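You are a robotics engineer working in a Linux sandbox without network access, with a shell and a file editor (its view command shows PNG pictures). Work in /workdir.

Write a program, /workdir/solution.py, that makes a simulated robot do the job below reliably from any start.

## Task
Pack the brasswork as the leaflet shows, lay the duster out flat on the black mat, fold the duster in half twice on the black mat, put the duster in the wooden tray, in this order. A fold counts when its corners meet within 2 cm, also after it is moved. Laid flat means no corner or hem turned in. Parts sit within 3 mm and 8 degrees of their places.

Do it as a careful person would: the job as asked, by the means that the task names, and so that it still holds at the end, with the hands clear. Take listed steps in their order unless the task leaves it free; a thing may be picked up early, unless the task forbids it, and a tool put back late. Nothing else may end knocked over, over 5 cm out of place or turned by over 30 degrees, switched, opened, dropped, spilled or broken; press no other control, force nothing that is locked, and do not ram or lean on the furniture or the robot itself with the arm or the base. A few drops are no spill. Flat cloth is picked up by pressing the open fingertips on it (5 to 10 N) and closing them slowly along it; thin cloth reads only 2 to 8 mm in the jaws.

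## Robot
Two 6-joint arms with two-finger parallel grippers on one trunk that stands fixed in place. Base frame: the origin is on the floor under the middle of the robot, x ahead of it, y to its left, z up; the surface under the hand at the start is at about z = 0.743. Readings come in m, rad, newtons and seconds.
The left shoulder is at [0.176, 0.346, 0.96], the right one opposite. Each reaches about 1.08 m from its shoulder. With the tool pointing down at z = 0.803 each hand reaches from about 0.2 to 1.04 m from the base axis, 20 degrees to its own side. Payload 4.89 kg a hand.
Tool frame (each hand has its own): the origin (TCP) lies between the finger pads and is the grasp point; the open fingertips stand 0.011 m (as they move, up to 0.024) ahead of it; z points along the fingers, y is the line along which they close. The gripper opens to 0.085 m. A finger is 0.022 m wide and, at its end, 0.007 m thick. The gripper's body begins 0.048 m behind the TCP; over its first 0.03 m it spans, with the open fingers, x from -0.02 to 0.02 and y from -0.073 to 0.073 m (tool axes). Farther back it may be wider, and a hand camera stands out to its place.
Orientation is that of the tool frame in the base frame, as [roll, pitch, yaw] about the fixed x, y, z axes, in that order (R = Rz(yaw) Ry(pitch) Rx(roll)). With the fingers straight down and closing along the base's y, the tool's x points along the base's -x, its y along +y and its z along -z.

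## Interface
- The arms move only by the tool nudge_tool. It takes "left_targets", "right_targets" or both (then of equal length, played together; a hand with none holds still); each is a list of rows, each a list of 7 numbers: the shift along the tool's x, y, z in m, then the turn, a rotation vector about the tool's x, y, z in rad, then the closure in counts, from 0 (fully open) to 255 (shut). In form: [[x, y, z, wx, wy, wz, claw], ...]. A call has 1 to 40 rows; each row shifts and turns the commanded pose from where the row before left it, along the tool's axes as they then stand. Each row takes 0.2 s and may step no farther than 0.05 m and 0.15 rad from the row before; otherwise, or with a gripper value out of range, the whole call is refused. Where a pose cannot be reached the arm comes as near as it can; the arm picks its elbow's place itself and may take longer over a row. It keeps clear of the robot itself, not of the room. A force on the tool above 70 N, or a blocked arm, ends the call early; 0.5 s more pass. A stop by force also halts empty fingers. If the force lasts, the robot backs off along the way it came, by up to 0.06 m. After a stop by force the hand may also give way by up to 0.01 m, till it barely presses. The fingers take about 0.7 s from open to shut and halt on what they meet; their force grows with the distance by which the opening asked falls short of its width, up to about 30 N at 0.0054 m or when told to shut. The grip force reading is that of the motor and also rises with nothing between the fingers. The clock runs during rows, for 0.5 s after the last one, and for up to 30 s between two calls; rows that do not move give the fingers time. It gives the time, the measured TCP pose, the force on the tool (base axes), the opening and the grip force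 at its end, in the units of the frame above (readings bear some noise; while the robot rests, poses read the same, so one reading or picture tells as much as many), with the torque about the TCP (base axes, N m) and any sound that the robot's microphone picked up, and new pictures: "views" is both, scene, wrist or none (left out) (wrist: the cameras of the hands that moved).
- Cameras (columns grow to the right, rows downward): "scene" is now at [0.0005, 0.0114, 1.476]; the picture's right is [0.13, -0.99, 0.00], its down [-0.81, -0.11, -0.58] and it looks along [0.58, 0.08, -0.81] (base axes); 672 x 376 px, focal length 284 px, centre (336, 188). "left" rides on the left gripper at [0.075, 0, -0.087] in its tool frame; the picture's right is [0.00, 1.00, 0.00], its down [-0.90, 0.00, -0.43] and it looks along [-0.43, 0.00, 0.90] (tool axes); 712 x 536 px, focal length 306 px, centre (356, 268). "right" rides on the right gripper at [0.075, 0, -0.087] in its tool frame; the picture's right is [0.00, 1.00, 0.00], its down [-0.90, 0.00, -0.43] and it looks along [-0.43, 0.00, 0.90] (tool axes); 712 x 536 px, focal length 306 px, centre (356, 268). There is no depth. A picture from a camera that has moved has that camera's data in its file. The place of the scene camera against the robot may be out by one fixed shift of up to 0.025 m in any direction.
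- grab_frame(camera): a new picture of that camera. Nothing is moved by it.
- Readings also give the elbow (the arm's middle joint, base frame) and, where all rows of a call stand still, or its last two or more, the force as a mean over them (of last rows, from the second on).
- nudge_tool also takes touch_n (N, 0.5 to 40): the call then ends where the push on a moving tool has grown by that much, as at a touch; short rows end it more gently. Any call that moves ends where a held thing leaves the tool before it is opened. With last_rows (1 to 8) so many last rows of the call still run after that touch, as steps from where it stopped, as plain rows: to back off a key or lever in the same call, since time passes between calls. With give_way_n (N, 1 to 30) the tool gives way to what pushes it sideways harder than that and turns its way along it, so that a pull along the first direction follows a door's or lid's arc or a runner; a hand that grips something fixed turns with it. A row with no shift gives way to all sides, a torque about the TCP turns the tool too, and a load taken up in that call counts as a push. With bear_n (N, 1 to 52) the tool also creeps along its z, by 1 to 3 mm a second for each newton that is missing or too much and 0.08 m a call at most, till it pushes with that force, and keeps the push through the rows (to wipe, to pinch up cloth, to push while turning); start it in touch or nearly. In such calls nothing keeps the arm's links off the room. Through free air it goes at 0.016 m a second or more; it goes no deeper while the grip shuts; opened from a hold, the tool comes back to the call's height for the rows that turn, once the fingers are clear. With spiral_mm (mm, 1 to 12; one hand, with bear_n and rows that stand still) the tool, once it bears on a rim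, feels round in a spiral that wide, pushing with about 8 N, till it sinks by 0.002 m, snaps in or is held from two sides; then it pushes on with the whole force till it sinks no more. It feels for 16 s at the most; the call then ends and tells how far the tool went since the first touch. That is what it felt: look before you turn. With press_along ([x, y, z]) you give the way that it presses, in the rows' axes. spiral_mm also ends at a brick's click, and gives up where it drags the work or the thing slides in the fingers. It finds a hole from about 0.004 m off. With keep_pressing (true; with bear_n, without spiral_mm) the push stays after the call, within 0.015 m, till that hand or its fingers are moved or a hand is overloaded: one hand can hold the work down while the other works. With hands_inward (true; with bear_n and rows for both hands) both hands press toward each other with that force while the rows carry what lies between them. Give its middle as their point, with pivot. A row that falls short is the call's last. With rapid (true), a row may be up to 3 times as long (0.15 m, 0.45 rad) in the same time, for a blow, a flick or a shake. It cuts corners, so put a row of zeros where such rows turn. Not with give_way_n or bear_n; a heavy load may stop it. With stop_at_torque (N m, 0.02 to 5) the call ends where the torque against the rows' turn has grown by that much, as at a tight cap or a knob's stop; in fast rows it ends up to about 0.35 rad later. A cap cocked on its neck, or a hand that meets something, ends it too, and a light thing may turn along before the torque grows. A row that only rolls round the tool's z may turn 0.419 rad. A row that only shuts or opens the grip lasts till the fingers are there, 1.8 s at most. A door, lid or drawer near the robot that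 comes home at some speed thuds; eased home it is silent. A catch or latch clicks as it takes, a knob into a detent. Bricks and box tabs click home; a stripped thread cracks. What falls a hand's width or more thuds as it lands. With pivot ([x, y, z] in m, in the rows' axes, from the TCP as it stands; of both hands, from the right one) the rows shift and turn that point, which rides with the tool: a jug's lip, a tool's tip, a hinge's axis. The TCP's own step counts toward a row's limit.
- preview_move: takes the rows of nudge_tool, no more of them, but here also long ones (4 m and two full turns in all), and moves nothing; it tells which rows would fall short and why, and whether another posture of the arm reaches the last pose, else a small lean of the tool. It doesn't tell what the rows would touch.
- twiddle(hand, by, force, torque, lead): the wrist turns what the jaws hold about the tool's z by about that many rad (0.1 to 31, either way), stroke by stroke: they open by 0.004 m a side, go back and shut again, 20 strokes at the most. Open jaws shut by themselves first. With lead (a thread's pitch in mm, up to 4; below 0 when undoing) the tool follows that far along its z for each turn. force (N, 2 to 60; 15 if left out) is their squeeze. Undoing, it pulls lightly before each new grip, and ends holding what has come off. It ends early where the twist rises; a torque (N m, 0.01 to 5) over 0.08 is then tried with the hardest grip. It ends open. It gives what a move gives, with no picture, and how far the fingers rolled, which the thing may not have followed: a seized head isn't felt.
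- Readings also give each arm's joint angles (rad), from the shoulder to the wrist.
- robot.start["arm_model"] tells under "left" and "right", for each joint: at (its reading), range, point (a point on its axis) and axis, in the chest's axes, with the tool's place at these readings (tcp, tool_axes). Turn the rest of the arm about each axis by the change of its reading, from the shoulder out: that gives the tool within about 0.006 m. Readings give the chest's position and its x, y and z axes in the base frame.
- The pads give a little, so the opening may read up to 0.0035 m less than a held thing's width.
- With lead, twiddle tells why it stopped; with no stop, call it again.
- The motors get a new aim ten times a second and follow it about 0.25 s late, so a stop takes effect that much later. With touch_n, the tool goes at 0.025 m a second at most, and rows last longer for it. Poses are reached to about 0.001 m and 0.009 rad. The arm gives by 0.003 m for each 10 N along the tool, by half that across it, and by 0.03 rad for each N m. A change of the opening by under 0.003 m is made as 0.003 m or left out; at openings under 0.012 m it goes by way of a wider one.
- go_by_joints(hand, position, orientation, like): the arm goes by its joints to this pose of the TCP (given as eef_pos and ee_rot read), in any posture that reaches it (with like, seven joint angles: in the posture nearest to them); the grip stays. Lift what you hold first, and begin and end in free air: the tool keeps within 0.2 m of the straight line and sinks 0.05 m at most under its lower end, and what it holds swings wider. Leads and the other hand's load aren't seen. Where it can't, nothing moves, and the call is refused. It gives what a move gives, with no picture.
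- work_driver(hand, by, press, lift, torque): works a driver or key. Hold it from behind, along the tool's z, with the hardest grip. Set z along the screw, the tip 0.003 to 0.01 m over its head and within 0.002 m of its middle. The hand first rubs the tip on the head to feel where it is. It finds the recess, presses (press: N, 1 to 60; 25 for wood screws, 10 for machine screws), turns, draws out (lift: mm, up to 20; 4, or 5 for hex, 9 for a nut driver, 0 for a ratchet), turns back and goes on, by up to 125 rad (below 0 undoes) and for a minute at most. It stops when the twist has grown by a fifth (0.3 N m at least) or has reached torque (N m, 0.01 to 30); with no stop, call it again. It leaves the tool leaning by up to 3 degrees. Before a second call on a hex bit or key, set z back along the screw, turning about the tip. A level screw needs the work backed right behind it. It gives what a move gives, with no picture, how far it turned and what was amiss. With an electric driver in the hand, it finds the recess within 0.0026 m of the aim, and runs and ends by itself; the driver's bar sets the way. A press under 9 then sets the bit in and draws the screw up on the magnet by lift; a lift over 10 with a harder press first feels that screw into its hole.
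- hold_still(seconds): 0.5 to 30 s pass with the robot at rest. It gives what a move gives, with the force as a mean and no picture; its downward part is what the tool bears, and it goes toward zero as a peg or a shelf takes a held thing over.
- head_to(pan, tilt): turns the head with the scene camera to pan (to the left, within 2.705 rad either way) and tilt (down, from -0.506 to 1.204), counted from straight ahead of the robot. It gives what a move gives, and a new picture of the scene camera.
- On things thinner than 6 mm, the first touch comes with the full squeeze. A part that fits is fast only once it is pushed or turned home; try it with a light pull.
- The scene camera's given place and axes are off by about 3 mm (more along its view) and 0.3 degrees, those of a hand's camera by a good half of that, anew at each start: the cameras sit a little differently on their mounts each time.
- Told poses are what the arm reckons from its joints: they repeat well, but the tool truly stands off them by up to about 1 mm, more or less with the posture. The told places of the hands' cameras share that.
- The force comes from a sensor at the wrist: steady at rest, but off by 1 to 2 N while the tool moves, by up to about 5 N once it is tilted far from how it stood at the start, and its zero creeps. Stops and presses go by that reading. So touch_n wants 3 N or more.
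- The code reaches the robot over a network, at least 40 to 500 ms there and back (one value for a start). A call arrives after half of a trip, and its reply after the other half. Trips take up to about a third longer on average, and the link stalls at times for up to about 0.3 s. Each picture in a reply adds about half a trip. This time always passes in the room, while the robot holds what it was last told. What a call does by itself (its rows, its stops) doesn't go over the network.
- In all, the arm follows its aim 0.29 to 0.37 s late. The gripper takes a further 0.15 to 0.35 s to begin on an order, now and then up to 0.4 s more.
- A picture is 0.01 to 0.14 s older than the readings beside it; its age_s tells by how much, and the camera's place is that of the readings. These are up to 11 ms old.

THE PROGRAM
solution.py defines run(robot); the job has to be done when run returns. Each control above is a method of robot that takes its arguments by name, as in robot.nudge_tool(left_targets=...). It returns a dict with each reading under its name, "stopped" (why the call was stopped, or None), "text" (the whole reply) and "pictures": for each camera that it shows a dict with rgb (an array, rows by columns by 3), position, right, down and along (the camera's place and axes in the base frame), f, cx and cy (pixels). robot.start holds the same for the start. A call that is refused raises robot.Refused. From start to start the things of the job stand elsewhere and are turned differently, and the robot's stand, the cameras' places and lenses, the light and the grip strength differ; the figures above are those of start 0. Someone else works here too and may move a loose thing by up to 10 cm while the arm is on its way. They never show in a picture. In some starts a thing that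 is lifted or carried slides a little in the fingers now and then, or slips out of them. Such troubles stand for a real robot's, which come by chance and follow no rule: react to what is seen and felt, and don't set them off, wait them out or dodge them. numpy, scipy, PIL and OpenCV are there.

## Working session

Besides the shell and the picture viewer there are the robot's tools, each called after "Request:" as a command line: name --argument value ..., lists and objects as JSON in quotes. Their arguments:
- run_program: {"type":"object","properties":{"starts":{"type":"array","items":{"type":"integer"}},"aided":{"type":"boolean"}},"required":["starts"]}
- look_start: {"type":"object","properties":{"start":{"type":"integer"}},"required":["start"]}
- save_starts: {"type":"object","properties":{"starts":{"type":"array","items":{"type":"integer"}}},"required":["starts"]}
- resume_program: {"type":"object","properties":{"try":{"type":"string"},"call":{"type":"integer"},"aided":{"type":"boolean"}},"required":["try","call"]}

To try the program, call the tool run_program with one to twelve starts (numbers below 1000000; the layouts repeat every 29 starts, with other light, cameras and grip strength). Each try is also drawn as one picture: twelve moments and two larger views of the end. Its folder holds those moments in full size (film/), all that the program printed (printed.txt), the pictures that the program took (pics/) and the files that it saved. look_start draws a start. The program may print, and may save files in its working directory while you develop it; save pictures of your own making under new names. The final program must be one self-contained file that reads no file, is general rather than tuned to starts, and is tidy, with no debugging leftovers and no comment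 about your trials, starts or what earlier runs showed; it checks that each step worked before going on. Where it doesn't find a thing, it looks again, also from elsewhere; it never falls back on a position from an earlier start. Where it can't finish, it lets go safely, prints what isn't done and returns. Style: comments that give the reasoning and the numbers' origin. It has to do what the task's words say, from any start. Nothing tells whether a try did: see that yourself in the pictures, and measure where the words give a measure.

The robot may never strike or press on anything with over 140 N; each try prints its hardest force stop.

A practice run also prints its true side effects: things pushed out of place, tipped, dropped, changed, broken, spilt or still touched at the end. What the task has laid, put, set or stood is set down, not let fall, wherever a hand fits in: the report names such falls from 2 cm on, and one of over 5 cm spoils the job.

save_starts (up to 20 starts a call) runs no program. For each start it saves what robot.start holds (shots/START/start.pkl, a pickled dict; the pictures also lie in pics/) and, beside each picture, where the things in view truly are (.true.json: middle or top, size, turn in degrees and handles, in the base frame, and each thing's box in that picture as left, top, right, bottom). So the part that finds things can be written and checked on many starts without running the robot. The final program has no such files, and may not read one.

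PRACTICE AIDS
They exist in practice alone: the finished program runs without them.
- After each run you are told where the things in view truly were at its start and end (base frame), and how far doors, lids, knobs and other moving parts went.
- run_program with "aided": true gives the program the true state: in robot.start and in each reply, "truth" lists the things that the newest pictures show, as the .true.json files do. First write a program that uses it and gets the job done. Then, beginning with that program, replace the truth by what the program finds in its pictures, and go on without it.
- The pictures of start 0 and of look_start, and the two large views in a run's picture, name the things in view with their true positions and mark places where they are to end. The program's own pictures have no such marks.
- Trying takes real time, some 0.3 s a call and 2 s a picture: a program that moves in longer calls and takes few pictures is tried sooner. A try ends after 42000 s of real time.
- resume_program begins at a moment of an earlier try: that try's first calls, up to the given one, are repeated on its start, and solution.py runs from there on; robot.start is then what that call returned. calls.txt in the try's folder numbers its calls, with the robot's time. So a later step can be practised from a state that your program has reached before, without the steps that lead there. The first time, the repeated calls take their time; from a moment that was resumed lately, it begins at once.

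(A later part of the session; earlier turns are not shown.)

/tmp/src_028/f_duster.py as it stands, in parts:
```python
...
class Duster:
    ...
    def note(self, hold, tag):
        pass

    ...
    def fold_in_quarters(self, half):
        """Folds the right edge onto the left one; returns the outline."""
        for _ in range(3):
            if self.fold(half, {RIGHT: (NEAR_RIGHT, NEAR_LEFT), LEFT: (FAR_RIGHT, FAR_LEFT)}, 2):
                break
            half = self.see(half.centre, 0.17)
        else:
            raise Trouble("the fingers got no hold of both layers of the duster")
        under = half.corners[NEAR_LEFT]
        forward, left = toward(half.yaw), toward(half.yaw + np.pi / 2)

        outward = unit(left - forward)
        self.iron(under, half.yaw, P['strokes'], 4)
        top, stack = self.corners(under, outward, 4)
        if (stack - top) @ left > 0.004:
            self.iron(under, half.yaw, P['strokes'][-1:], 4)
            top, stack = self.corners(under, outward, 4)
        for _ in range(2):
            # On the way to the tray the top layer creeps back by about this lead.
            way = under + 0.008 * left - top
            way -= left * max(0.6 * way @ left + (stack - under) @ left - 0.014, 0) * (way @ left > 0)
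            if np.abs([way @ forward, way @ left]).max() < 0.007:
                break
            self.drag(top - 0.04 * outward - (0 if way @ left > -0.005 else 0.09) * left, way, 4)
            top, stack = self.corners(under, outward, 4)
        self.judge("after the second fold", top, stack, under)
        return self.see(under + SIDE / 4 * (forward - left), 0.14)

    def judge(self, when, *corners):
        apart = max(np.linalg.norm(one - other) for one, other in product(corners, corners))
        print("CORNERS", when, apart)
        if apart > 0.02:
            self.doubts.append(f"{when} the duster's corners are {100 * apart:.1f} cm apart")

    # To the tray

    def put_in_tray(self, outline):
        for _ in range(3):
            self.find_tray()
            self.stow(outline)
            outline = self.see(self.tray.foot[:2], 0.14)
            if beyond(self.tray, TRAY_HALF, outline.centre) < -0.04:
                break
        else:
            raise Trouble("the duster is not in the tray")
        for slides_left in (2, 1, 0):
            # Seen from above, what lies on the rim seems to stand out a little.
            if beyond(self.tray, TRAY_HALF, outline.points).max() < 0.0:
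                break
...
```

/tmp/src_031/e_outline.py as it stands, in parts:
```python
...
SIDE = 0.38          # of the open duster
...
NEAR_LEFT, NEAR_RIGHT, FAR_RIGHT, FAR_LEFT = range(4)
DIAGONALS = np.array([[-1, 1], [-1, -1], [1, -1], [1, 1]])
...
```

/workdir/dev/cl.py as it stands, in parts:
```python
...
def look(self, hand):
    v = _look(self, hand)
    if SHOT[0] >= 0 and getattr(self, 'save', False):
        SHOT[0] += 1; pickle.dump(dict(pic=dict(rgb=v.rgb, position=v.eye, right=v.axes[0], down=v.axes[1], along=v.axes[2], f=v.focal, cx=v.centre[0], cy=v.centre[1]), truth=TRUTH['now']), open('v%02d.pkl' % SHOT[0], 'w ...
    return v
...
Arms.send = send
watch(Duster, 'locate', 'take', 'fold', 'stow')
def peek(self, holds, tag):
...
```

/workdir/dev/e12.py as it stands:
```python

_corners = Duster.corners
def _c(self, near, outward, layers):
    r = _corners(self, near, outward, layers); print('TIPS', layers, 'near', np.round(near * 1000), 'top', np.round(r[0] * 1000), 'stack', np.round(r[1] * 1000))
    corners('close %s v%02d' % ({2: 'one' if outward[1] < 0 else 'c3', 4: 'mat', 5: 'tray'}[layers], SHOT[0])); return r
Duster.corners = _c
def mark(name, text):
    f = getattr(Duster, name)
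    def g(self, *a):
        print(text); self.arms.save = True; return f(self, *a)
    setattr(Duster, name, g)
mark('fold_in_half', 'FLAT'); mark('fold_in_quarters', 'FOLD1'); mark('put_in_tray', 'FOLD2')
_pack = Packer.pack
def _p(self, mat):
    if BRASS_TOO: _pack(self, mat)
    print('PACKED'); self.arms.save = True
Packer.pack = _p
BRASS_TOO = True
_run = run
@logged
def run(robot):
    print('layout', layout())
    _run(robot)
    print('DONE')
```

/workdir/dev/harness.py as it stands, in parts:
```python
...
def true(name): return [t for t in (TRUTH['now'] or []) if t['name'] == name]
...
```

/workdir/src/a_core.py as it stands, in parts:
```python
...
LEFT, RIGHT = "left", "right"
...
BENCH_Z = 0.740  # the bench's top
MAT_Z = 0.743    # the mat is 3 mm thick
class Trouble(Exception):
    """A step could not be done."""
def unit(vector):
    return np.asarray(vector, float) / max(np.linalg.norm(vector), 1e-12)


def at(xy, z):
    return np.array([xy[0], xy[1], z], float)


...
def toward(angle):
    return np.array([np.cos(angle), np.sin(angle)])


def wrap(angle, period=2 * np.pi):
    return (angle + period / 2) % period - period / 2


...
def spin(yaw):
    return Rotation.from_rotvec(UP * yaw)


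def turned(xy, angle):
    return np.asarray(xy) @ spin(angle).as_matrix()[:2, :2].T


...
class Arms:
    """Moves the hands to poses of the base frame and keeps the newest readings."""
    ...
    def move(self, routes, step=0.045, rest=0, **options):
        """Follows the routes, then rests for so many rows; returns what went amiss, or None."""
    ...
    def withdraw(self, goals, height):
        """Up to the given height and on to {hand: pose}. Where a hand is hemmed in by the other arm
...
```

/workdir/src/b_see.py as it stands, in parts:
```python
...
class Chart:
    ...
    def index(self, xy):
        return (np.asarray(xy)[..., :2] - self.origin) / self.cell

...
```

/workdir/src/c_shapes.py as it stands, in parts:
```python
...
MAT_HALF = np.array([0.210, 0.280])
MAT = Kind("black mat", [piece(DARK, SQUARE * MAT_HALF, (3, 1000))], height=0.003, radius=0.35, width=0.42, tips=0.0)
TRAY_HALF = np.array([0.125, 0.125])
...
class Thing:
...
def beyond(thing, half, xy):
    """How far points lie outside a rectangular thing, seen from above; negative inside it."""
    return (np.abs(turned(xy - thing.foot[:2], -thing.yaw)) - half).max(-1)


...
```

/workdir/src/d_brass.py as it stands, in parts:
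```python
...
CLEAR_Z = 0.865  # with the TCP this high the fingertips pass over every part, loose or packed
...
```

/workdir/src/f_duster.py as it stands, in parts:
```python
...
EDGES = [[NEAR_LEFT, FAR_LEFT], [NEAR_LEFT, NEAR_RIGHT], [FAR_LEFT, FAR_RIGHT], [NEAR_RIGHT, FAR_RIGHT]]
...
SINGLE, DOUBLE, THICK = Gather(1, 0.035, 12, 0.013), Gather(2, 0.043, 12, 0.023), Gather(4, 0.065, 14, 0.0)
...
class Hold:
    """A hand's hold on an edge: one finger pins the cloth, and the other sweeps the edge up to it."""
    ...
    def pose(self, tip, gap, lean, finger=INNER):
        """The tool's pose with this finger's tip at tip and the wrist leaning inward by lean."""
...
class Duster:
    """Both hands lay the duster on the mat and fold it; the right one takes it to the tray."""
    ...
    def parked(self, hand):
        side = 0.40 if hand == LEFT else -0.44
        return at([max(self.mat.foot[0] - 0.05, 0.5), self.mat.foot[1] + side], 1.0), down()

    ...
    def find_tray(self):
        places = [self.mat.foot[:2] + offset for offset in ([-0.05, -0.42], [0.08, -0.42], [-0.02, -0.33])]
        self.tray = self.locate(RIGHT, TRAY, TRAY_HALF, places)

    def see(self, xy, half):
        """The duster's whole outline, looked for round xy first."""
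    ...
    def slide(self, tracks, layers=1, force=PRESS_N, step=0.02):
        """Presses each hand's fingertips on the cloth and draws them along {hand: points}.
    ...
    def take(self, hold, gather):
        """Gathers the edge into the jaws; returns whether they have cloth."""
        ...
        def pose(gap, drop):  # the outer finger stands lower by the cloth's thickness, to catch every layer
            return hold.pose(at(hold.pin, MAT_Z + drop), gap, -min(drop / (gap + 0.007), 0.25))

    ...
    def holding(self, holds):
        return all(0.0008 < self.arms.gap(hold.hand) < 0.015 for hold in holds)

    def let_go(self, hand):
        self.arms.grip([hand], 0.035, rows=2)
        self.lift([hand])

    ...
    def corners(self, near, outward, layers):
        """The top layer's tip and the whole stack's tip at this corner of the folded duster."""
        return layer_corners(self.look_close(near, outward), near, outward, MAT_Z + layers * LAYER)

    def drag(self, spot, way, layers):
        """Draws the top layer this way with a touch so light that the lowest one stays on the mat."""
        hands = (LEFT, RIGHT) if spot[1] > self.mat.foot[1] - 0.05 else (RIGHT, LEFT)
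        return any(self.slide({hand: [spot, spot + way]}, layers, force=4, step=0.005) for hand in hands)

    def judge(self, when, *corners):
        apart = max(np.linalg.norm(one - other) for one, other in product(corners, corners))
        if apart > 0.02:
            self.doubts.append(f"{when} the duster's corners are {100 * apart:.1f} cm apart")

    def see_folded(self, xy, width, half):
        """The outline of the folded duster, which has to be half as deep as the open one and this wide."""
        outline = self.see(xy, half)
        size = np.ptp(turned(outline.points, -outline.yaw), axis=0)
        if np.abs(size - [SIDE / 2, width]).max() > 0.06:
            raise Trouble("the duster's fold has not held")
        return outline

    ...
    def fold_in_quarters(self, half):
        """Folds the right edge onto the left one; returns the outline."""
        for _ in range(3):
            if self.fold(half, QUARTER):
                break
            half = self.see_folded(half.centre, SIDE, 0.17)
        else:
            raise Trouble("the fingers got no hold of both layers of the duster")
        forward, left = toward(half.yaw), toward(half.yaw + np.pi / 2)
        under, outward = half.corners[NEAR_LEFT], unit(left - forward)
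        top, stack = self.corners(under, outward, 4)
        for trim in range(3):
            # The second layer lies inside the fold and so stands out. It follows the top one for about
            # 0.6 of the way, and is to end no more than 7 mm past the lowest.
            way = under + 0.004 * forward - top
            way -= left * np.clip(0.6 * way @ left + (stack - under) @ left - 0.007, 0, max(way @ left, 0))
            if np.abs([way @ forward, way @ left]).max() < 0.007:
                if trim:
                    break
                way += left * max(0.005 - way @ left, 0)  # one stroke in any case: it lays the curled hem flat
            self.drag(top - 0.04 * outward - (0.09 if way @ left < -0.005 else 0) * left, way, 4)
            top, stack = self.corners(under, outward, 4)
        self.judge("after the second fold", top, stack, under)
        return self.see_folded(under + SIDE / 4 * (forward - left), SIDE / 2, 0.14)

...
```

```bash
cd /workdir; grep -n "TRAY\|MAT_HALF" src/c_shapes.py src/b_see.py | head; ls -ld --time-style=full-iso runs/029* runs/030* runs/031_start243; python - <<'E'
import json,glob,numpy as np
for n in range(29):
    T={}
    for f in sorted(glob.glob(f'shots/{n}/pics/*.true.json')):
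        d=json.load(open(f)); d=d if isinstance(d,list) else d.get('things',d)
        for t in d: T[t['name']]=t
    if 'wooden tray' in T and 'black mat' in T:
        t=T['wooden tray']; m=np.array(T['black mat']['top'])
        print(n, m[:2], np.round(np.array(t['centre'])-np.r_[m[:2],0],3), t.get('size'), t.get('yaw'), T['black mat'].get('yaw'))
print(T.keys()); print(T.get('wooden tray'))
E
tail -5 runs/030_start222/calls.txt; head -5 runs/030_start222/log.txt | cut -c1-200; grep -n "FOLD2" -B3 -A3 runs/028_start222/log.txt | cut -c1-200
```

```text
src/c_shapes.py:63:MAT_HALF = np.array([0.210, 0.280])
src/c_shapes.py:64:MAT = Kind("black mat", [piece(DARK, SQUARE * MAT_HALF, (3, 1000))], height=0.003, radius=0.35, width=0.42, tips=0.0)
src/c_shapes.py:65:TRAY_HALF = np.array([0.125, 0.125])
src/c_shapes.py:66:TRAY = Kind("wooden tray", [piece(BROWN, SQUARE * TRAY_HALF, (0, 1000), (28, 1000))],
src/c_shapes.py:274:        return BLOCK_TOP if beyond(block, BLOCK_HALF, xy) < 0 else MAT_Z if beyond(mat, MAT_HALF, xy) < 0 else BENCH_Z
drwxr-xr-x 4 agent agent 4096 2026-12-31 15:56:36.820430124 +0000 runs/029_start222
drwxr-xr-x 4 agent agent 4096 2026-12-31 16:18:32.396371043 +0000 runs/030_start222
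drwxr-xr-x 4 agent agent 4096 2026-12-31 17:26:04.996189046 +0000 runs/031_start243
0 [0.535 0.1  ] [-0.079 -0.432  0.754] [0.25, 0.25, 0.028] -86.0 90.0
1 [0.635 0.1  ] [-0.065 -0.439  0.754] [0.25, 0.25, 0.028] -90.0 90.0
2 [0.585 0.   ] [-0.067 -0.453  0.754] [0.25, 0.25, 0.028] -87.0 90.0
3 [0.635 0.   ] [-0.076 -0.461  0.754] [0.25, 0.25, 0.028] -85.0 90.0
4 [0.535 0.1  ] [-0.065 -0.42   0.754] [0.25, 0.25, 0.028] -90.0 90.0
5 [0.635 0.1  ] [-0.065 -0.42   0.754] [0.25, 0.25, 0.028] -90.0 90.0
6 [0.535 0.1  ] [-0.062 -0.467  0.754] [0.25, 0.25, 0.028] -91.0 90.0
7 [0.635 0.05 ] [-0.073 -0.452  0.754] [0.25, 0.25, 0.028] -94.0 90.0
8 [0.585 0.   ] [-0.078 -0.431  0.754] [0.25, 0.25, 0.028] -92.0 90.0
9 [0.485 0.1  ] [-0.065 -0.42   0.754] [0.25, 0.25, 0.028] -90.0 90.0
10 [0.585 0.   ] [-0.075 -0.448  0.754] [0.25, 0.25, 0.028] -84.0 90.0
11 [0.635 0.05 ] [-0.075 -0.438  0.754] [0.25, 0.25, 0.028] -91.0 90.0
12 [0.585 0.1  ] [-0.076 -0.437  0.754] [0.25, 0.25, 0.028] -92.0 90.0
13 [0.635 0.05 ] [-0.077 -0.45   0.754] [0.25, 0.25, 0.028] -94.0 90.0
14 [0.535 0.1  ] [-0.079 -0.425  0.754] [0.25, 0.25, 0.028] -89.0 90.0
15 [0.585 0.1  ] [-0.077 -0.443  0.754] [0.25, 0.25, 0.028] -93.0 90.0
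16 [0.585 0.   ] [-0.065 -0.42   0.754] [0.25, 0.25, 0.028] -90.0 90.0
17 [0.585 0.1  ] [-0.077 -0.437  0.754] [0.25, 0.25, 0.028] -86.0 90.0
18 [0.585 0.1  ] [-0.065 -0.42   0.754] [0.25, 0.25, 0.028] -90.0 90.0
19 [0.635 0.05 ] [-0.075 -0.466  0.754] [0.25, 0.25, 0.028] -93.0 90.0
20 [0.635 0.05 ] [-0.065 -0.42   0.754] [0.25, 0.25, 0.028] -90.0 90.0
21 [0.535 0.05 ] [-0.069 -0.442  0.754] [0.25, 0.25, 0.028] -89.0 90.0
22 [0.585 0.1  ] [-0.077 -0.45   0.754] [0.25, 0.25, 0.028] -88.0 90.0
23 [0.685 0.1  ] [-0.065 -0.42   0.754] [0.25, 0.25, 0.028] -90.0 90.0
24 [0.685 0.05 ] [-0.077 -0.448  0.754] [0.25, 0.25, 0.028] -86.0 90.0
25 [0.585 0.   ] [-0.074 -0.436  0.754] [0.25, 0.25, 0.028] -93.0 90.0
26 [0.485 0.1  ] [-0.065 -0.42   0.754] [0.25, 0.25, 0.028] -90.0 90.0
27 [0.635 0.1  ] [-0.084 -0.454  0.754] [0.25, 0.25, 0.028] -89.0 90.0
28 [0.585 0.05 ] [-0.066 -0.437  0.754] [0.25, 0.25, 0.028] -92.0 90.0
dict_keys(['engine lamp', 'safety valve', 'grease cup', 'whistle', 'duster', 'black mat', 'brass tray', 'carrying block', 'wooden tray', 'leaflet'])
{'name': 'wooden tray', 'centre': [0.519, -0.387, 0.754], 'size': [0.25, 0.25, 0.028], 'yaw': -92.0, 'tilt': 0, 'foot_top_z': [0.74, 0.768], 'box': [427, 163, 540, 243]}
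131 282.2 s nudge_tool
132 282.7 s preview_move
133 286.1 s nudge_tool
134 286.7 s grab_frame
135 290.2 s head_to
  #1 grab_frame {'camera': 'left'}
  #2 preview_move  PREVIEW every row is in reach
  #3 nudge_tool  L[18] [0.5167 0.104  0.9517] F[-0.1, 0.6, 0.6] gap 0.0848 R[18] [ 0.5871 -0.3888  1.0024] F[0.0, -0.6, 0.5] gap 0.0454 t=237.2
  #4 grab_frame {'camera': 'left'}
SEE v02 [446,198] [441,10] [641,10] [639,186] area 0.254 yaw -0.02
219-  #163 grab_frame {'camera': 'left'}
220-SEE v13 [441,212] [437,18] [638,26] [623,216] area 0.262 yaw 0.03
221-DUSTER  [442,199,744] [440,207,753] [443,212,750] [451,199,746] top 0.779 open 0.27 MISS 03:9 12:7 01:12 23:16 max 16
222:FOLD2
223-  #164 preview_move  PREVIEW every row is in reach
224-  #165 nudge_tool  L[12] [0.5874 0.4504 0.999 ] F[0.0, 1.0, 0.5] gap 0.0851 R[12] [ 0.5475 -0.3697  1.0016] F[0.4, -0.8, -0.3] gap 0.0851 t=334.1
225-  #166 grab_frame {'camera': 'right'}
```

```bash
cd /workdir; wc -l runs/028_start222/calls.txt runs/029_start222/calls.txt runs/030_start222/calls.txt; diff runs/028_start222/calls.txt runs/030_start222/calls.txt | head; ls runs/030_start222 runs/029_start222; cat runs/030_start222/log.txt | cut -c1-220 | tail -32; sed -n 60,70p src/c_shapes.py; cat src/b_see.py | sed -n 1,83p
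```

```text
  215 runs/028_start222/calls.txt
  125 runs/029_start222/calls.txt
  135 runs/030_start222/calls.txt
  475 total
108,215c108,135
< 108 231.2 s preview_move
< 109 236.0 s nudge_tool
< 110 237.7 s nudge_tool
< 111 239.5 s nudge_tool
< 112 241.3 s nudge_tool
< 113 242.8 s nudge_tool
< 114 244.8 s nudge_tool
< 115 246.6 s nudge_tool
< 116 249.8 s nudge_tool
runs/029_start222:
calls.txt
film
film.png
log.txt
pics
printed.txt
solution.py

runs/030_start222:
calls.txt
film
film.png
log.txt
pics
printed.txt
solution.py
v01.pkl
v02.pkl
v03.pkl
v04.pkl
v05.pkl
v06.pkl
  #2 preview_move  PREVIEW every row is in reach
  #3 nudge_tool  L[18] [0.5167 0.104  0.9517] F[-0.1, 0.6, 0.6] gap 0.0848 R[18] [ 0.5871 -0.3888  1.0024] F[0.0, -0.6, 0.5] gap 0.0454 t=237.2
  #4 grab_frame {'camera': 'left'}
SEE v02 [446,198] [441,10] [641,10] [639,186] area 0.254 yaw -0.02
DUSTER  [442,199,744] [445,182,762] [443,196,756] [451,198,746] top 0.78 open 0.26 MISS 03:9 12:15 01:25 23:13 max 25
  #5 preview_move  PREVIEW every row is in reach
  #6 nudge_tool  L[12] [0.584  0.4512 0.9986] F[0.2, 0.2, 0.3] gap 0.0848 t=242.1
  #7 nudge_tool  R[14] [0.5419 0.0321 0.7642] F[-0.4, -0.7, 0.1] gap 0.0742 t=246.1
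  #8 nudge_tool {'bear_n': 14, 'press_along': [-0.004999979166692708, -0.08150113298549458, 0.99666070732743]} R[7] [0.5406 0.0304 0.7596] F[-2.2, -4.9, 13.7] gap 0.0771 t=248.6
  #9 nudge_tool {'bear_n': 14, 'press_along': [0.0029999955000020247, -0.06853857029181142, 0.9976439567347432]} R[3] [0.5408 0.0322 0.7601] F[-5.4, -4.7, 14.9] gap 0.0768 t=250.3
  #10 nudge_tool {'bear_n': 14, 'press_along': [0.0, -0.0745234997820352, 0.9972192577263221]} R[3] [0.5408 0.0331 0.7597] F[-5.8, -4.5, 14.4] gap 0.0768 t=251.9
  #11 nudge_tool {'bear_n': 14, 'press_along': [0.0, -0.05556402276542377, 0.998455126369795]} R[3] [0.5408 0.0317 0.7595] F[-8.1, -4.5, 13.9] gap 0.0768 t=253.7
  #12 nudge_tool {'bear_n': 14, 'press_along': [-0.0019999986666669333, -0.05756070543727866, 0.998340004805425]} R[3] [0.5407 0.0325 0.7592] F[-8.4, -3.6, 12.8] gap 0.0765 t=255.4
  #13 nudge_tool {'bear_n': 14, 'press_along': [-0.0019999986666669333, -0.045576768578405515, 0.9989588370755241]} R[7] [0.5439 0.0497 0.7679] F[-0.7, -3.1, 14.4] gap 0.0352 t=258.9
  #14 nudge_tool {'bear_n': 14, 'press_along': [0.004999979166692708, -0.09245924890604039, 0.9957039155793572]} R[7] [0.5414 0.0614 0.7707] F[-2.7, -9.8, 12.4] gap 0.0096 t=261.3
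  #15 nudge_tool  R[2] [0.5415 0.0614 0.7706] F[-2.8, -9.7, 12.9] gap 0.0096 t=262.9
TAKE True 
  #16 nudge_tool  R[7] [0.5419 0.098  0.7753] F[0.9, -1.3, 3.2] gap 0.0067 t=265.4
  #17 grab_frame {'camera': 'right'}
  #18 nudge_tool  R[7] [0.5415 0.0003 0.8473] F[0.6, -0.6, -0.2] gap 0.0061 t=268.6
  #19 grab_frame {'camera': 'right'}
  #20 nudge_tool  R[28] [ 0.5585 -0.4483  0.7843] F[0.3, -0.9, 0.3] gap 0.0061 t=276.0
  #21 grab_frame {'camera': 'right'}
  #22 nudge_tool  R[5] [ 0.5586 -0.4514  0.7847] F[-0.7, -1.0, 1.1] gap 0.0061 t=278.9
  #23 nudge_tool  R[2] [ 0.5585 -0.4514  0.7848] F[-0.7, -0.6, 0.5] gap 0.0352 t=280.8
  #24 nudge_tool  R[2] [ 0.5587 -0.4515  0.8402] F[-0.8, -0.8, -0.3] gap 0.0352 t=282.2
  #25 preview_move  PREVIEW every row is in reach
  #26 nudge_tool  L[7] [0.5846 0.4496 0.9998] F[0.7, 0.2, 0.8] gap 0.0848 R[7] [ 0.541  -0.4157  0.9511] F[-0.8, -1.7, 0.5] gap 0.0851 t=286.1
  #27 grab_frame {'camera': 'right'}
SEE v06 [467,-321] [451,-511] [645,-521] [656,-338] area 0.250 yaw -0.07
DUSTER  [469,-322,746] [469,-341,759] [470,-325,756] [480,-324,748] top 0.776 open 0.25 MISS 03:11 12:16 01:23 23:13 max 23
RESULT {'lean': 0.7} pre(3,-17,18)(1,-3,12)(9,-1,2) take True gap 9.6 rolled(-1,-3,18)(-2,1,12)(0,2,2) lift(-1,-1,13)(1,0,12)(2,0,2) down(-5,-1,12)(0,0,10)(1,-1,2) tray(-3,-2,13)(0,0,10)(2,-1,2)
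    piece(ANY, SQUARE * BLOCK_HALF, (0, 1000), (24, 1000)), piece(WOOD, SQUARE * BLOCK_HALF, (24, 995))]
    + [piece(HOLE, (SQUARE if kind is LAMP else RING) * half + place, (24, 1)) for kind, place, half in PACKING],
    height=0.024, radius=0.113, width=0.12, tips=0.0)
MAT_HALF = np.array([0.210, 0.280])
MAT = Kind("black mat", [piece(DARK, SQUARE * MAT_HALF, (3, 1000))], height=0.003, radius=0.35, width=0.42, tips=0.0)
TRAY_HALF = np.array([0.125, 0.125])
TRAY = Kind("wooden tray", [piece(BROWN, SQUARE * TRAY_HALF, (0, 1000), (28, 1000))],
            height=0.028, radius=0.177, width=0.25, tips=0.0)


@dataclass(eq=False)

# --------------------------------------------------------------------------------- the pictures

FINGER_ROW = 312  # below this row of a wrist picture the open fingers hide much


class Chart:
    """A level square grid about a point; rows run along x and columns along y."""

    def __init__(self, centre, half, cell):
        self.cell = cell
        self.size = 2 * int(half / cell) + 1
        self.origin = np.asarray(centre, float)[:2] - self.size // 2 * cell

    def place(self, row_column):
        return self.origin + np.asarray(row_column) * self.cell

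    def index(self, xy):
        return (np.asarray(xy)[..., :2] - self.origin) / self.cell

    def points(self, z):
        xy = self.place(np.moveaxis(np.indices((self.size, self.size)), 0, -1))
        return np.dstack([xy, np.full(xy.shape[:2], z)])


class View:
    """A picture with its camera, and its colours as logarithms, which shade changes little."""

    BENCH_TINT = (-0.30, -0.20)  # log(R/G) and log(B/G) of the green bench under white light

    def __init__(self, picture, correction=0.0):
        self.rgb = picture["rgb"]
        self.eye = np.array(picture["position"]) + correction
        self.axes = np.array([picture["right"], picture["down"], picture["along"]], float)
        self.focal = picture["f"]
        self.centre = np.array([picture["cx"], picture["cy"]], float)
        red, green, blue = np.moveaxis(np.log(self.rgb.astype(np.float32) + 8), -1, 0)
        self.red, self.blue, self.light = red - green, blue - green, green - np.log(140, dtype=np.float32)
        # The bench serves as the grey card against the camera's colour cast and exposure. A cast trades
        # red for blue, so their sum tells the bench (-0.5) from grey (0) beforehand.
        bench = ((np.abs(self.red + self.blue + 0.5) < 0.2) & (self.red < 0) & (self.blue > -0.45)
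                 & (self.rgb[..., 1] > 50))
        if bench.sum() > 2000:
            self.red += self.BENCH_TINT[0] - np.median(self.red[bench])
            self.blue += self.BENCH_TINT[1] - np.median(self.blue[bench])
            self.light -= np.median(self.light[bench])
        self.warm = self.red - self.blue  # bench -0.1, grey 0, wood 0.3, copper 0.65, brass 0.5 to 1.5
        self.green = ramp(-self.red, 0.12, 0.22) * ramp(-self.blue, -0.05, 0.08) * (1 - ramp(self.warm, 0.1, 0.3))
        self.yellow = ramp(-self.blue, 0.3, 0.5) * ramp(self.red, -0.15, -0.05)

    def project(self, points):
        """Pixel coordinates (column, row), with the first pixel's middle at 0.5."""
        local = (np.asarray(points) - self.eye) @ self.axes.T
        return self.centre + self.focal * local[..., :2] / np.maximum(local[..., 2:], 1e-3)

    def point(self, pixels, z):
        """Where the rays through these pixels meet the height z."""
        flat = (np.asarray(pixels, float) - self.centre) / self.focal
        rays = np.concatenate([flat, np.ones_like(flat[..., :1])], -1) @ self.axes
        return self.eye + rays * ((z - self.eye[2]) / np.minimum(rays[..., 2:], -1e-3))

    def shows(self, points):
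        """Whether all these points are in the picture and clear of the wide open fingers."""
        column, row = self.project(points).T
        aside = np.abs(column - self.centre[0])
        return bool(np.all((row > 2) & (aside < self.centre[0] - 3) & (row < np.where(aside < 98, 460, FINGER_ROW))))

    def sample(self, image, points, outside=0.0):
        """The image's values at a two-dimensional array of points."""
        pixels = (self.project(points) - 0.5).astype(np.float32)
        return cv2.remap(image.astype(np.float32), pixels[..., 0], pixels[..., 1], cv2.INTER_LINEAR,
                         borderMode=cv2.BORDER_CONSTANT, borderValue=outside)


def search(cost, start, steps, rounds=2):
    """Nelder-Mead from start, begun anew with smaller steps so that it doesn't stall on pixel edges."""
    best, steps = np.zeros(len(start)), np.asarray(steps, float)
    for size in 0.3 ** np.arange(rounds):
        simplex = best + size * np.vstack([np.zeros(len(start)), np.eye(len(start))])
        best = minimize(lambda v: cost(start + v * steps), best, method="Nelder-Mead",
                        options={"initial_simplex": simplex, "xatol": 0.15 * size, "fatol": np.inf}).x
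    return start + best * steps
```

```bash
cd /workdir; cat dev/f1.py; python dev/f1.py runs/027* runs/028* | cut -c1-250; python dev/endc.py; cat dev/it.py; python dev/it.py runs/028* | cut -c1-260
```

```text
import sys,re,numpy as np
g=lambda l:np.array([eval(x) for x in re.findall(r'\[[-\d,]+\]',l)])
f=lambda v:'('+','.join('%d'%x for x in v)+')'
for D in sys.argv[1:]:
    L=open(D+'/log.txt').read().split('\n'); i=L.index('FLAT'); j=L.index('FOLD1')
    flat=g([l for l in L[:i] if l.startswith('DUSTER')][-1])
    out=[]
    for l in L[i:j]:
        if l.startswith('DUSTER close'):
            C=g(l); out.append(l.split()[2]+f(C[2]-C[1])+f(C[3]-C[0]))
        if l.startswith('SLIDE'): out.append('drag')
    print(D[9:],'flat far edge',f((flat[2]-flat[3])[:2]),'near',f((flat[1]-flat[0])[:2]),'|',' '.join(out))
start175 flat far edge (8,-382) near (10,-380) | one(-10,10,0)(14,3,2) drag one(-2,3,0)(14,2,3) c3(-2,3,0)(14,2,3) drag c3(-4,2,1)(3,-2,2)
start176 flat far edge (8,-382) near (3,-381) | one(-2,8,1)(8,1,3) c3(-2,8,1)(8,1,3) drag c3(-3,7,1)(2,-2,3)
start178 flat far edge (10,-383) near (8,-379) | one(-5,9,1)(9,3,2) c3(-5,9,1)(9,3,2) drag c3(-6,8,1)(4,1,2)
start180 flat far edge (5,-379) near (1,-378) | one(1,7,2)(10,-1,2) c3(1,7,2)(10,-1,2) drag c3(0,5,2)(2,-4,9)
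start181 flat far edge (10,-382) near (5,-381) | one(-2,11,2)(13,0,3) c3(-2,11,2)(13,0,3) drag c3(-2,7,2)(3,-2,4)
start182 flat far edge (9,-380) near (6,-381) | one(-11,13,1)(11,5,3) drag one(-4,8,1)(11,4,4) c3(-4,8,1)(11,4,4) drag c3(-4,7,1)(6,3,4)
start183 flat far edge (8,-382) near (6,-379) | one(-7,9,2)(12,4,3) c3(-7,9,2)(12,4,3) drag c3(-7,8,1)(8,2,3) drag c3(-7,8,1)(7,2,4)
start184 flat far edge (6,-383) near (-1,-382) | one(-3,10,1)(14,1,3) c3(-3,10,1)(14,1,3) drag c3(-3,8,1)(5,-1,3)
start186 flat far edge (10,-382) near (7,-381) | one(-6,9,2)(10,2,3) c3(-6,9,2)(10,2,3) drag c3(-6,8,1)(4,-1,3)
start187 flat far edge (9,-383) near (3,-382) | one(-6,13,2)(15,3,4) c3(-6,13,2)(15,3,4) drag c3(-6,9,2)(6,0,4)
start197 flat far edge (9,-382) near (6,-379) | one(-9,10,2)(11,-1,4) drag one(-2,4,1)(11,-1,4) c3(-2,4,1)(11,-1,4) drag c3(-3,3,1)(5,-3,4)
start198 flat far edge (10,-383) near (7,-381) | one(-11,9,5)(5,0,7) c3(-11,9,5)(5,0,7) drag c3(-11,8,4)(-1,-2,5)
start203 flat far edge (6,-382) near (10,-378) | one(-7,11,2)(15,0,2) c3(-7,11,2)(15,0,2) drag c3(-8,7,2)(0,-3,3)
start206 flat far edge (7,-381) near (5,-382) | one(-5,10,2)(15,3,4) c3(-5,10,2)(15,3,4) drag c3(-6,6,1)(3,0,4)
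start208 flat far edge (6,-382) near (9,-379) | one(-5,8,2)(13,0,3) c3(-5,8,2)(13,0,3) drag c3(-6,3,1)(3,-3,7)
start214 flat far edge (14,-381) near (8,-381) | one(-6,11,1)(14,2,2) c3(-6,11,1)(14,2,2) drag c3(-7,6,0)(0,-2,2)
start217 flat far edge (7,-382) near (8,-380) | one(-5,9,3)(12,2,3) c3(-5,9,3)(12,2,3) drag c3(-7,5,2)(-2,-3,3)
start218 flat far edge (13,-382) near (9,-382) | one(-13,14,1)(13,7,3) c3(-13,14,1)(13,7,3) drag c3(-15,10,1)(3,5,4)
start219 flat far edge (10,-383) near (12,-379) | one(-7,10,2)(13,1,3) c3(-7,10,2)(13,1,3) drag c3(-8,6,1)(3,-1,3)
start220 flat far edge (10,-382) near (8,-381) | one(-4,9,2)(13,0,2) c3(-4,9,2)(13,0,2) drag c3(-5,5,1)(3,-3,5)
start222 flat far edge (8,-382) near (2,-382) | one(-2,8,1)(9,-1,3) c3(-2,8,1)(9,-1,3)
start224 flat far edge (10,-382) near (7,-381) | one(0,8,2)(9,-2,2) c3(0,8,2)(9,-2,2) drag c3(0,6,2)(0,-5,3)
start229 flat far edge (6,-381) near (10,-374) | one(-16,-3,0)(-20,-5,4) drag one(-5,-8,3)(-19,-8,4) c3(-5,-8,3)(-19,-8,4) drag c3(-7,-5,2)(3,-3,2)
start231 flat far edge (13,-382) near (7,-380) | one(0,8,2)(10,0,3) c3(0,8,2)(10,0,3) drag c3(-1,6,2)(4,-2,3)
232 [[13, -12, 9], [10, 1, 4], [10, 4, 2]] 3D max 19.8 2D max 17.7  pairs3D 03 11 12 14 01 20 23 4
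233 [[2, -10, 10], [-2, 2, 5], [5, -6, 2]] 3D max 14.3 2D max 12.6  pairs3D 03 8 12 14 01 14 23 11
234 [[1, -11, 10], [0, 2, 5], [5, -2, 2]] 3D max 14.9 2D max 13.0  pairs3D 03 6 12 14 01 15 23 7
235 [[7, -19, 16], [4, 3, 7], [0, -16, 2]] 3D max 25.8 2D max 22.2  pairs3D 03 16 12 24 01 26 23 20
236 [[6, -15, 9], [4, 0, 5], [4, 2, 2]] 3D max 18.5 2D max 17.1  pairs3D 03 5 12 16 01 18 23 4
237 [[5, -10, 11], [-1, 1, 5], [2, -5, 2]] 3D max 15.7 2D max 12.5  pairs3D 03 6 12 14 01 16 23 7
238 [[-8, -22, 10], [-3, -7, 4], [-2, -16, 2]] 3D max 25.5 2D max 23.4  pairs3D 03 16 12 17 01 25 23 9
239 [[4, 2, 12], [3, 11, 3], [9, 3, 2]] 3D max 12.8 2D max 11.4  pairs3D 03 10 12 13 01 13 23 10
240 [[3, -13, 10], [0, 1, 4], [3, -7, 2]] 3D max 16.7 2D max 14.3  pairs3D 03 8 12 16 01 17 23 9
241 [[-5, -11, 12], [-11, 0, 1], [8, -7, 2]] 3D max 20.3 2D max 20.2  pairs3D 03 11 12 17 01 17 23 20
242 [[16, -7, 10], [5, 1, 6], [9, 3, 2]] 3D max 20.1 2D max 17.5  pairs3D 03 10 12 14 01 20 23 6
243 [[3, -2, 11], [-2, 9, 3], [2, 1, 1]] 3D max 14.5 2D max 12.1  pairs3D 03 2 12 14 01 12 23 9
import sys,re,numpy as np
g=lambda l:np.array([eval(x) for x in re.findall(r'\[[-\d,]+\]',l)])
f=lambda v:'('+','.join('%d'%x for x in v)+')'
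def mx(C): return np.linalg.norm(C[:,None]-C[None],axis=2).max()
for D in sys.argv[1:]:
    L=open(D+'/log.txt').read().split('\n'); print(D[9:],L[0])
    if 'FOLD1' not in L: continue
    i=L.index('FOLD1'); B=g([l for l in L[:i] if l.startswith('DUSTER')][-1]); out=['c2-c1'+f(B[2]-B[1])]
    for l in L[i+1:]:
        if l.startswith('FOLD2'): out.append('\n    TRAY')
        if l.startswith('DUSTER ') and l.split()[1][0]!='[':
            C=g(l); w=l.split(); tag=w[3][:3] if w[1]=='note' else 'C'
            out.append(tag+''.join(f((C[k]-C[0])[:3 if k==1 else 2]) for k in (1,2,3))+('=%.0f'%mx(C) if tag in 'C rel' else ''))
        if l.startswith('SLIDE'): out.append('drag')
        if l.startswith('IRONED'): out.append(re.sub(r"[' ]|, 0\.\d+\]",'',l[7:]))
        if l.startswith(('TAKE F','FOLD F','STOW F')) or 'limit' in l: out.append('!'+(l[:10] if 'limit' not in l else re.search(r'#\d+',l).group(0)+re.search(r'at \d+ N',l).group(0)))
    print('   ',' '.join(out))
start203 layout 0 A 0
    c2-c1(-8,7,2) rel(9,-13,13)(4,0)(2,-3)=20 str(6,21,13)(-1,13)(2,1) str(3,22,12)(-2,13)(2,2) {l:[-0.01,0.57,r:[0.25,-0.5} C(3,21,12)(-2,13)(2,2)=24 drag C(1,17,12)(-2,13)(2,2)=21 
    TRAY C(8,13,12)(2,10)(4,-3)=19 str(4,14,12)(0,9)(5,-3) {l:[-0.48,0.3,r:[0.51,0.23} C(3,14,12)(0,9)(4,-2)=19
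start206 layout 3 A 0
    c2-c1(-6,6,1) rel(11,-11,11)(2,-5)(5,-1)=19 str(3,-6,10)(0,-1)(5,-1) str(26,-11,8)(1,1)(5,0) {l:[0.05,0.56,r:[-0.48,-0.3} C(26,-11,9)(1,1)(5,0)=30 str(26,-11,9)(1,1)(5,0) {l:[0.07,0.58,r:[-0.48,-0.3} C(26,-11,9)(1,1)(5,0)=30 drag C(-2,5,8)(-23,13)(-5,6)=26
    TRAY C(-15,-20,8)(-20,2)(-1,-9)=26 str(-18,-15,7)(-16,1)(1,-10) {l:[-0.49,0.28,r:[0.54,0.14} C(-18,-15,7)(-17,2)(1,-9)=24
start208 layout 5 A 1
    c2-c1(-6,3,1) rel(4,-15,13)(1,-5)(6,-5)=20 str(6,-15,12)(0,-5)(6,-5) str(1,-9,8)(0,-4)(6,-5) {l:[-0.03,0.56,r:[-0.26,-0.5} C(0,-9,9)(0,-4)(6,-5)=13 str(0,-9,9)(0,-4)(6,-5) {l:[-0.01,0.59,r:[-0.44,-0.36} C(0,-9,9)(0,-4)(6,-5)=13 drag C(3,4,8)(2,5)(6,-5)=11 
    TRAY C(0,-21,8)(1,-8)(2,-18)=22 str(0,-21,8)(1,-8)(2,-18) {l:[0.29,0.51,r:[-0.55,-0.18} C(0,-21,8)(1,-8)(2,-18)=22
start214 layout 11 A 1
    c2-c1(-7,6,0) rel(11,-12,12)(1,-4)(0,-1)=20 str(3,-14,10)(-2,-5)(0,-1) str(17,-1,8)(-1,3)(-1,-6) {l:[-0.21,0.53,r:[-0.28,-0.49} C(16,-1,8)(-1,3)(-1,-5)=18 str(16,-1,8)(-1,3)(-1,-5) {l:[0.05,0.58,r:[-0.45,-0.34} C(16,-1,8)(-1,3)(-1,-5)=18 drag C(-4,4,8)(-17
    TRAY C(-1,2,8)(-11,12)(-2,0)=17 str(9,4,6)(-11,13)(-2,-1) {l:[-0.49,0.28,r:[0.53,0.19} C(8,4,6)(-11,13)(-2,-1)=21
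start217 layout 14 A 0
    c2-c1(-7,5,2) rel(2,-12,14)(-4,-2)(4,-5)=19 str(1,-10,10)(-6,-2)(4,-5) str(-12,-10,8)(-10,2)(4,-6) {l:[0.22,0.52,r:[0.02,-0.56} C(-12,-11,8)(-10,2)(4,-6)=18 str(-18,-2,6)(-11,2)(4,-6) {l:[0.0,0.56,r:[-0.41,-0.38} C(-18,-4,4)(-11,2)(4,-6)=22 drag C(-9,6,7)(
    TRAY !#184at 82 N !TAKE False !STOW False drag C(-12,-8,7)(-4,10)(9,0)=23 str(-18,-10,4)(-4,10)(10,0) {l:[-0.48,0.29,r:[0.49,0.28} C(-17,-10,4)(-4,10)(9,1)=28
start218 layout 15 A 2
    c2-c1(-15,10,1) rel(21,1,16)(6,9)(9,1)=26 !#134at 76 N str(35,22,11)(6,15)(9,1) str(61,39,10)(30,42)(29,21) {l:[-0.01,0.56,r:[0.2,-0.53} C(61,40,9)(29,42)(28,21)=73 str(63,36,3)(29,39)(30,24) {l:[-0.31,0.31,r:[0.31,-0.31} C(63,36,4)(29,39)(30,24)=73 drag C
    TRAY C(6,44,4)(-15,38)(1,19)=45 str(27,29,6)(-1,32)(11,13) {l:[-0.37,0.23,r:[0.39,0.18} C(27,29,5)(-1,32)(11,13)=40
start219 layout 16 A 2
    c2-c1(-8,6,1) rel(16,-15,14)(7,-4)(7,-3)=26 !#124at 83 N !#125at 76 N !#126at 78 N str(16,-15,14)(7,-4)(7,-3) !#129at 95 N str(16,-15,14)(7,-4)(7,-3) {l:[-0.31,0.37,r:[-0.36,-0.44} C(16,-15,14)(7,-4)(7,-3)=26 str(51,27,5)(30,32)(14,9) {l:[-0.36,0.24,r:[0.2
    TRAY drag C(30,36,5)(14,32)(8,7)=47 str(30,9,0)(14,9)(11,2) {l:[-0.36,0.24,r:[0.41,0.14} C(31,9,0)(14,9)(11,2)=32
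start220 layout 17 A 0
    c2-c1(-5,5,1) rel(2,-16,8)(0,-4)(3,-3)=18 str(0,20,7)(1,10)(3,0) str(-5,18,5)(-1,11)(4,0) {l:[-0.03,0.56,r:[0.22,-0.51} C(-4,17,6)(-1,11)(3,1)=18 drag C(-5,11,6)(-3,9)(3,0)=14 
    TRAY C(3,11,7)(0,14)(6,2)=14 str(4,13,6)(-2,12)(5,1) {l:[-0.5,0.26,r:[0.5,0.26} C(4,14,6)(-2,12)(5,1)=16
start222 layout 19 A 1
    c2-c1(-2,8,1) rel(3,-17,18)(1,-3)(9,-1)=25 str(0,-18,16)(0,-2)(9,-1) str(-5,-14,10)(-2,-3)(9,-1) {l:[0.03,0.57,r:[-0.45,-0.34} C(-5,-14,10)(-1,-3)(9,-1)=21 str(-5,-14,10)(-1,-3)(9,-1) {l:[0.05,0.58,r:[-0.45,-0.33} C(-5,-14,10)(-1,-3)(9,-1)=21 drag C(-4,1,9
    TRAY C(-1,-5,8)(3,10)(9,-3)=16 str(10,4,7)(3,12)(10,-3) {l:[-0.32,0.46,r:[0.54,0.16} C(8,4,7)(3,12)(10,-3)=17
start224 layout 21 A 2
    c2-c1(0,6,2) rel(0,-12,11)(0,-4)(1,-5)=16 !#120at 79 N str(32,20,4)(8,12)(3,-2) str(85,31,0)(35,31)(11,9) {l:[0.08,0.56,r:[-0.04,-0.56} C(84,31,0)(35,31)(11,9)=90 str(98,37,0)(48,35)(23,20) {l:[0.12,0.55,r:[-0.04,-0.56} C(98,37,0)(47,35)(23,20)=105 drag C(
    TRAY drag C(12,70,1)(0,58)(-4,16)=71 str(41,47,0)(27,43)(6,14) {l:[-0.35,0.25,r:[0.41,0.15} C(41,47,0)(28,43)(6,14)=62
start229 layout 26 A 1
    c2-c1(-7,-5,2) rel(11,-12,12)(5,10)(-6,-11)=24 str(10,-10,8)(4,10)(-6,-11) str(12,-2,7)(3,10)(-6,-11) {l:[0.26,0.5,r:[-0.37,-0.43} C(10,-2,7)(3,10)(-6,-11)=23 str(11,21,5)(1,13)(-7,-11) {l:[0.29,0.48,r:[-0.37,-0.42} C(11,21,5)(1,13)(-7,-11)=37 drag C(2,10,
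    TRAY C(-1,-3,6)(0,13)(-6,-16)=30 str(-2,-2,6)(-1,15)(-7,-16) {l:[-0.46,0.32,r:[0.51,0.23} C(-4,-4,6)(-1,15)(-7,-15)=31
start231 layout 28 A 2
    c2-c1(-1,6,2) rel(4,-13,13)(3,-6)(4,-2)=19 !#119at 77 N !#120at 75 N !#121at 79 N str(4,-13,13)(3,-6)(4,-2) !#124at 84 N str(4,-13,13)(3,-6)(4,-2) {l:[-0.22,0.53,r:[-0.18,-0.46} C(4,-13,13)(3,-6)(4,-2)=19 str(31,27,4)(13,22)(9,11) {l:[-0.38,0.21,r:[0.29,-0
    TRAY C(10,36,0)(8,27)(4,4)=37 str(32,17,0)(21,18)(6,1) {l:[-0.36,0.24,r:[0.4,0.16} C(32,18,0)(21,19)(6,2)=37
```

```bash
cd /workdir; rm -rf /tmp/src_031; cp -r src /tmp/src_031; python - <<'E'
s=open('src/f_duster.py').read()
i=s.index("        forward, left = toward(half.yaw), toward(half.yaw + np.pi / 2)\n        under, outward = half.corners[NEAR_LEFT]")
new='''        under = half.corners[NEAR_LEFT]
        self.judge("after the second fold", *self.line_up(under, half.yaw, just_folded=True))
        return self.see_folded(under + turned([SIDE / 4, -SIDE / 4], half.yaw), SIDE / 2, 0.14)

    def line_up(self, corner, yaw, just_folded=False):
        """Draws the top of the four layers till its corner lies over the lowest one's; returns the tips."""
        forward, left = toward(yaw), toward(yaw + np.pi / 2)
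        outward = unit(left - forward)
        top, stack = self.corners(corner, outward, 4)
        under = corner if just_folded else stack  # a move draws the upper layers back, and bares the lowest
        for stroke in range(4):
            # The second layer lies inside the fold and so stands out. It follows the top one for about
            # 0.6 of the way, and is to end no more than 8 mm past the lowest.
            way = under + 0.004 * forward - top
            way -= left * np.clip(0.6 * way @ left + (stack - under) @ left - 0.008, 0, max(way @ left, 0))
            if just_folded and not stroke:  # the hem is still curled, and looks shorter than it is
                way = left * max(0.8 * way @ left, 0.005)
            elif np.abs([way @ forward, way @ left]).max() < 0.006:
                break
            self.drag(top - 0.035 * outward - (0.09 if way @ left < -0.005 else 0) * left, way, 4)
            top, stack = self.corners(corner, outward, 4)
        return top, stack, under

    # To the tray

    def put_in_tray(self, outline):
        """The jaws get more of the top layer than of the lowest, and draw it out of line. That can only be put
        right on the mat, which holds the lowest layer. So they take no more than the thick edge into the tray.
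        On the smooth wood a fingertip then slides the duster as a whole."""
        for _ in range(3):
            self.find_tray()
            outline = self.see(self.draw_over_rim(outline), 0.14)
            if beyond(self.tray, TRAY_HALF, outline.corners[EDGES[3]].mean(0)) < -0.03:
                break
        else:
            raise Trouble("the duster is not in the tray")
        if beyond(self.mat, MAT_HALF, outline.corners[NEAR_LEFT]) < -0.03:
            self.line_up(outline.corners[NEAR_LEFT], outline.yaw)
        middle = self.tray.foot[:2]
        for _ in range(4):
            way = middle - outline.centre
            # The finger leads the duster, but starts 35 mm from the rim's outside and ends near the middle.
            lead = np.clip(P['lead'], np.linalg.norm(way) - TRAY_HALF[1] + 0.035, 0.08)
            spot = outline.centre + lead * unit(way)
            self.slide({RIGHT: [spot, middle + min(lead, P['end']) * unit(way)]}, 5, force=P['force'], step=P['step'])
            outline = self.see(middle, 0.14)
            if beyond(self.tray, TRAY_HALF, outline.points).max() < -0.005:
                break
        else:
            raise Trouble("the duster hangs over the tray's rim")
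        outward = turned(unit(DIAGONALS[NEAR_LEFT]), outline.yaw)
        self.judge("in the tray", *self.corners(outline.corners[NEAR_LEFT], outward, 5))

    def draw_over_rim(self, outline):
        """Draws the folded duster by its thick edge till only its open edge is left on the mat.
        Returns where its middle should then be."""
        arms = self.arms
        middle = outline.corners[EDGES[3]].mean(0)
        inward = unit(outline.centre - middle)
        here = Hold(RIGHT, outline.edge(middle, -inward) + THICK.tab * inward, inward, 0.0)
        inward = toward(np.pi / 2 + wrap(self.tray.yaw, np.pi / 2))
        # 55 mm on the mat leave room for a fingertip on the top layer.
        edge = self.tray.foot[:2] + inward * (beyond(self.mat, MAT_HALF, self.tray.foot[:2]) + P['on'])
        there = Hold(RIGHT, edge - inward * (SIDE / 2 - THICK.tab), inward, 0.0)
        arms.withdraw({LEFT: self.parked(LEFT)}, CLEAR_Z)
        if self.take(here, THICK):
            # Stages of (hold, how far inward of its pin, height); the rim is 28 mm high.
            for stage in ([(here, -0.06, 0.07)], [(there, 0.04, 0.07), (there, 0.0, 0.04)]):
                arms.move({RIGHT: [hold.pose(at(hold.pin + along * hold.inward, MAT_Z + height), 0.0, 0.0)
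                                   for hold, along, height in stage]}, step=0.018)
                self.note(here, 'stage')
                if not self.holding([here]):
                    break
        self.let_go(RIGHT)
        return edge - SIDE / 4 * inward


P = dict(lead=0.04, end=0.04, force=7, step=0.015, on=0.055)
'''
open('src/f_duster.py','w').write(s[:i]+new)
E
cat > dev/e13.py <<'E'

@logged
def run(robot):
    arms = Arms(robot); d = Duster(arms); arms.save = True; d.notes = True
    arms.look(LEFT)
    m = true('black mat')[0]['top']
    d.mat = Thing(MAT, at(m, BENCH_Z), spin(0))
    C = np.array(true('duster')[0]['own_corners'])
    d.line_up(C[0, :2], 0.0, just_folded=True)
    o = d.see(C[0, :2] + [0.095, -0.095], 0.14)
    d.put_in_tray(o)
    print('DONE', d.doubts)
E
sed -i "s/watch(Duster, 'locate', 'take', 'fold', 'stow')/watch(Duster, 'locate', 'take', 'fold', 'draw_over_rim')/" dev/cl.py
head -16 dev/e12.py > dev/tags.py; cat dev/tags.py | tail -5; dev/build.sh dev/cl.py dev/e12.py && python dev/mock.py 3; sed -n 100,110p runs/028_start222/calls.txt
```

```text
mark('fold_in_half', 'FLAT'); mark('fold_in_quarters', 'FOLD1'); mark('put_in_tray', 'FOLD2')
_pack = Packer.pack
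def _p(self, mat):
    if BRASS_TOO: _pack(self, mat)
    print('PACKED'); self.arms.save = True
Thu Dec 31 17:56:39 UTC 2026
100 217.0 s nudge_tool
101 219.5 s nudge_tool
102 219.9 s grab_frame
103 223.1 s nudge_tool
104 226.2 s nudge_tool
105 228.4 s nudge_tool
106 229.8 s nudge_tool
107 230.4 s grab_frame
108 231.2 s preview_move
109 236.0 s nudge_tool
110 237.7 s nudge_toolTraceback (most recent call last):
  File "/workdir/dev/mock.py", line 70, in <module>
    after('fold',fo); after('stow',lambda:setc(tr[:2]+S.DIAGONALS*.09))
                      ~~~~~^^^^^^^^^^^^^^^^^^^^^^^^^^^^^^^^^^^^^^^^^^^^
  File "/workdir/dev/mock.py", line 61, in after
    g=getattr(S.Duster,name)
AttributeError: type object 'Duster' has no attribute 'stow'. Did you mean: 'tow'?
```

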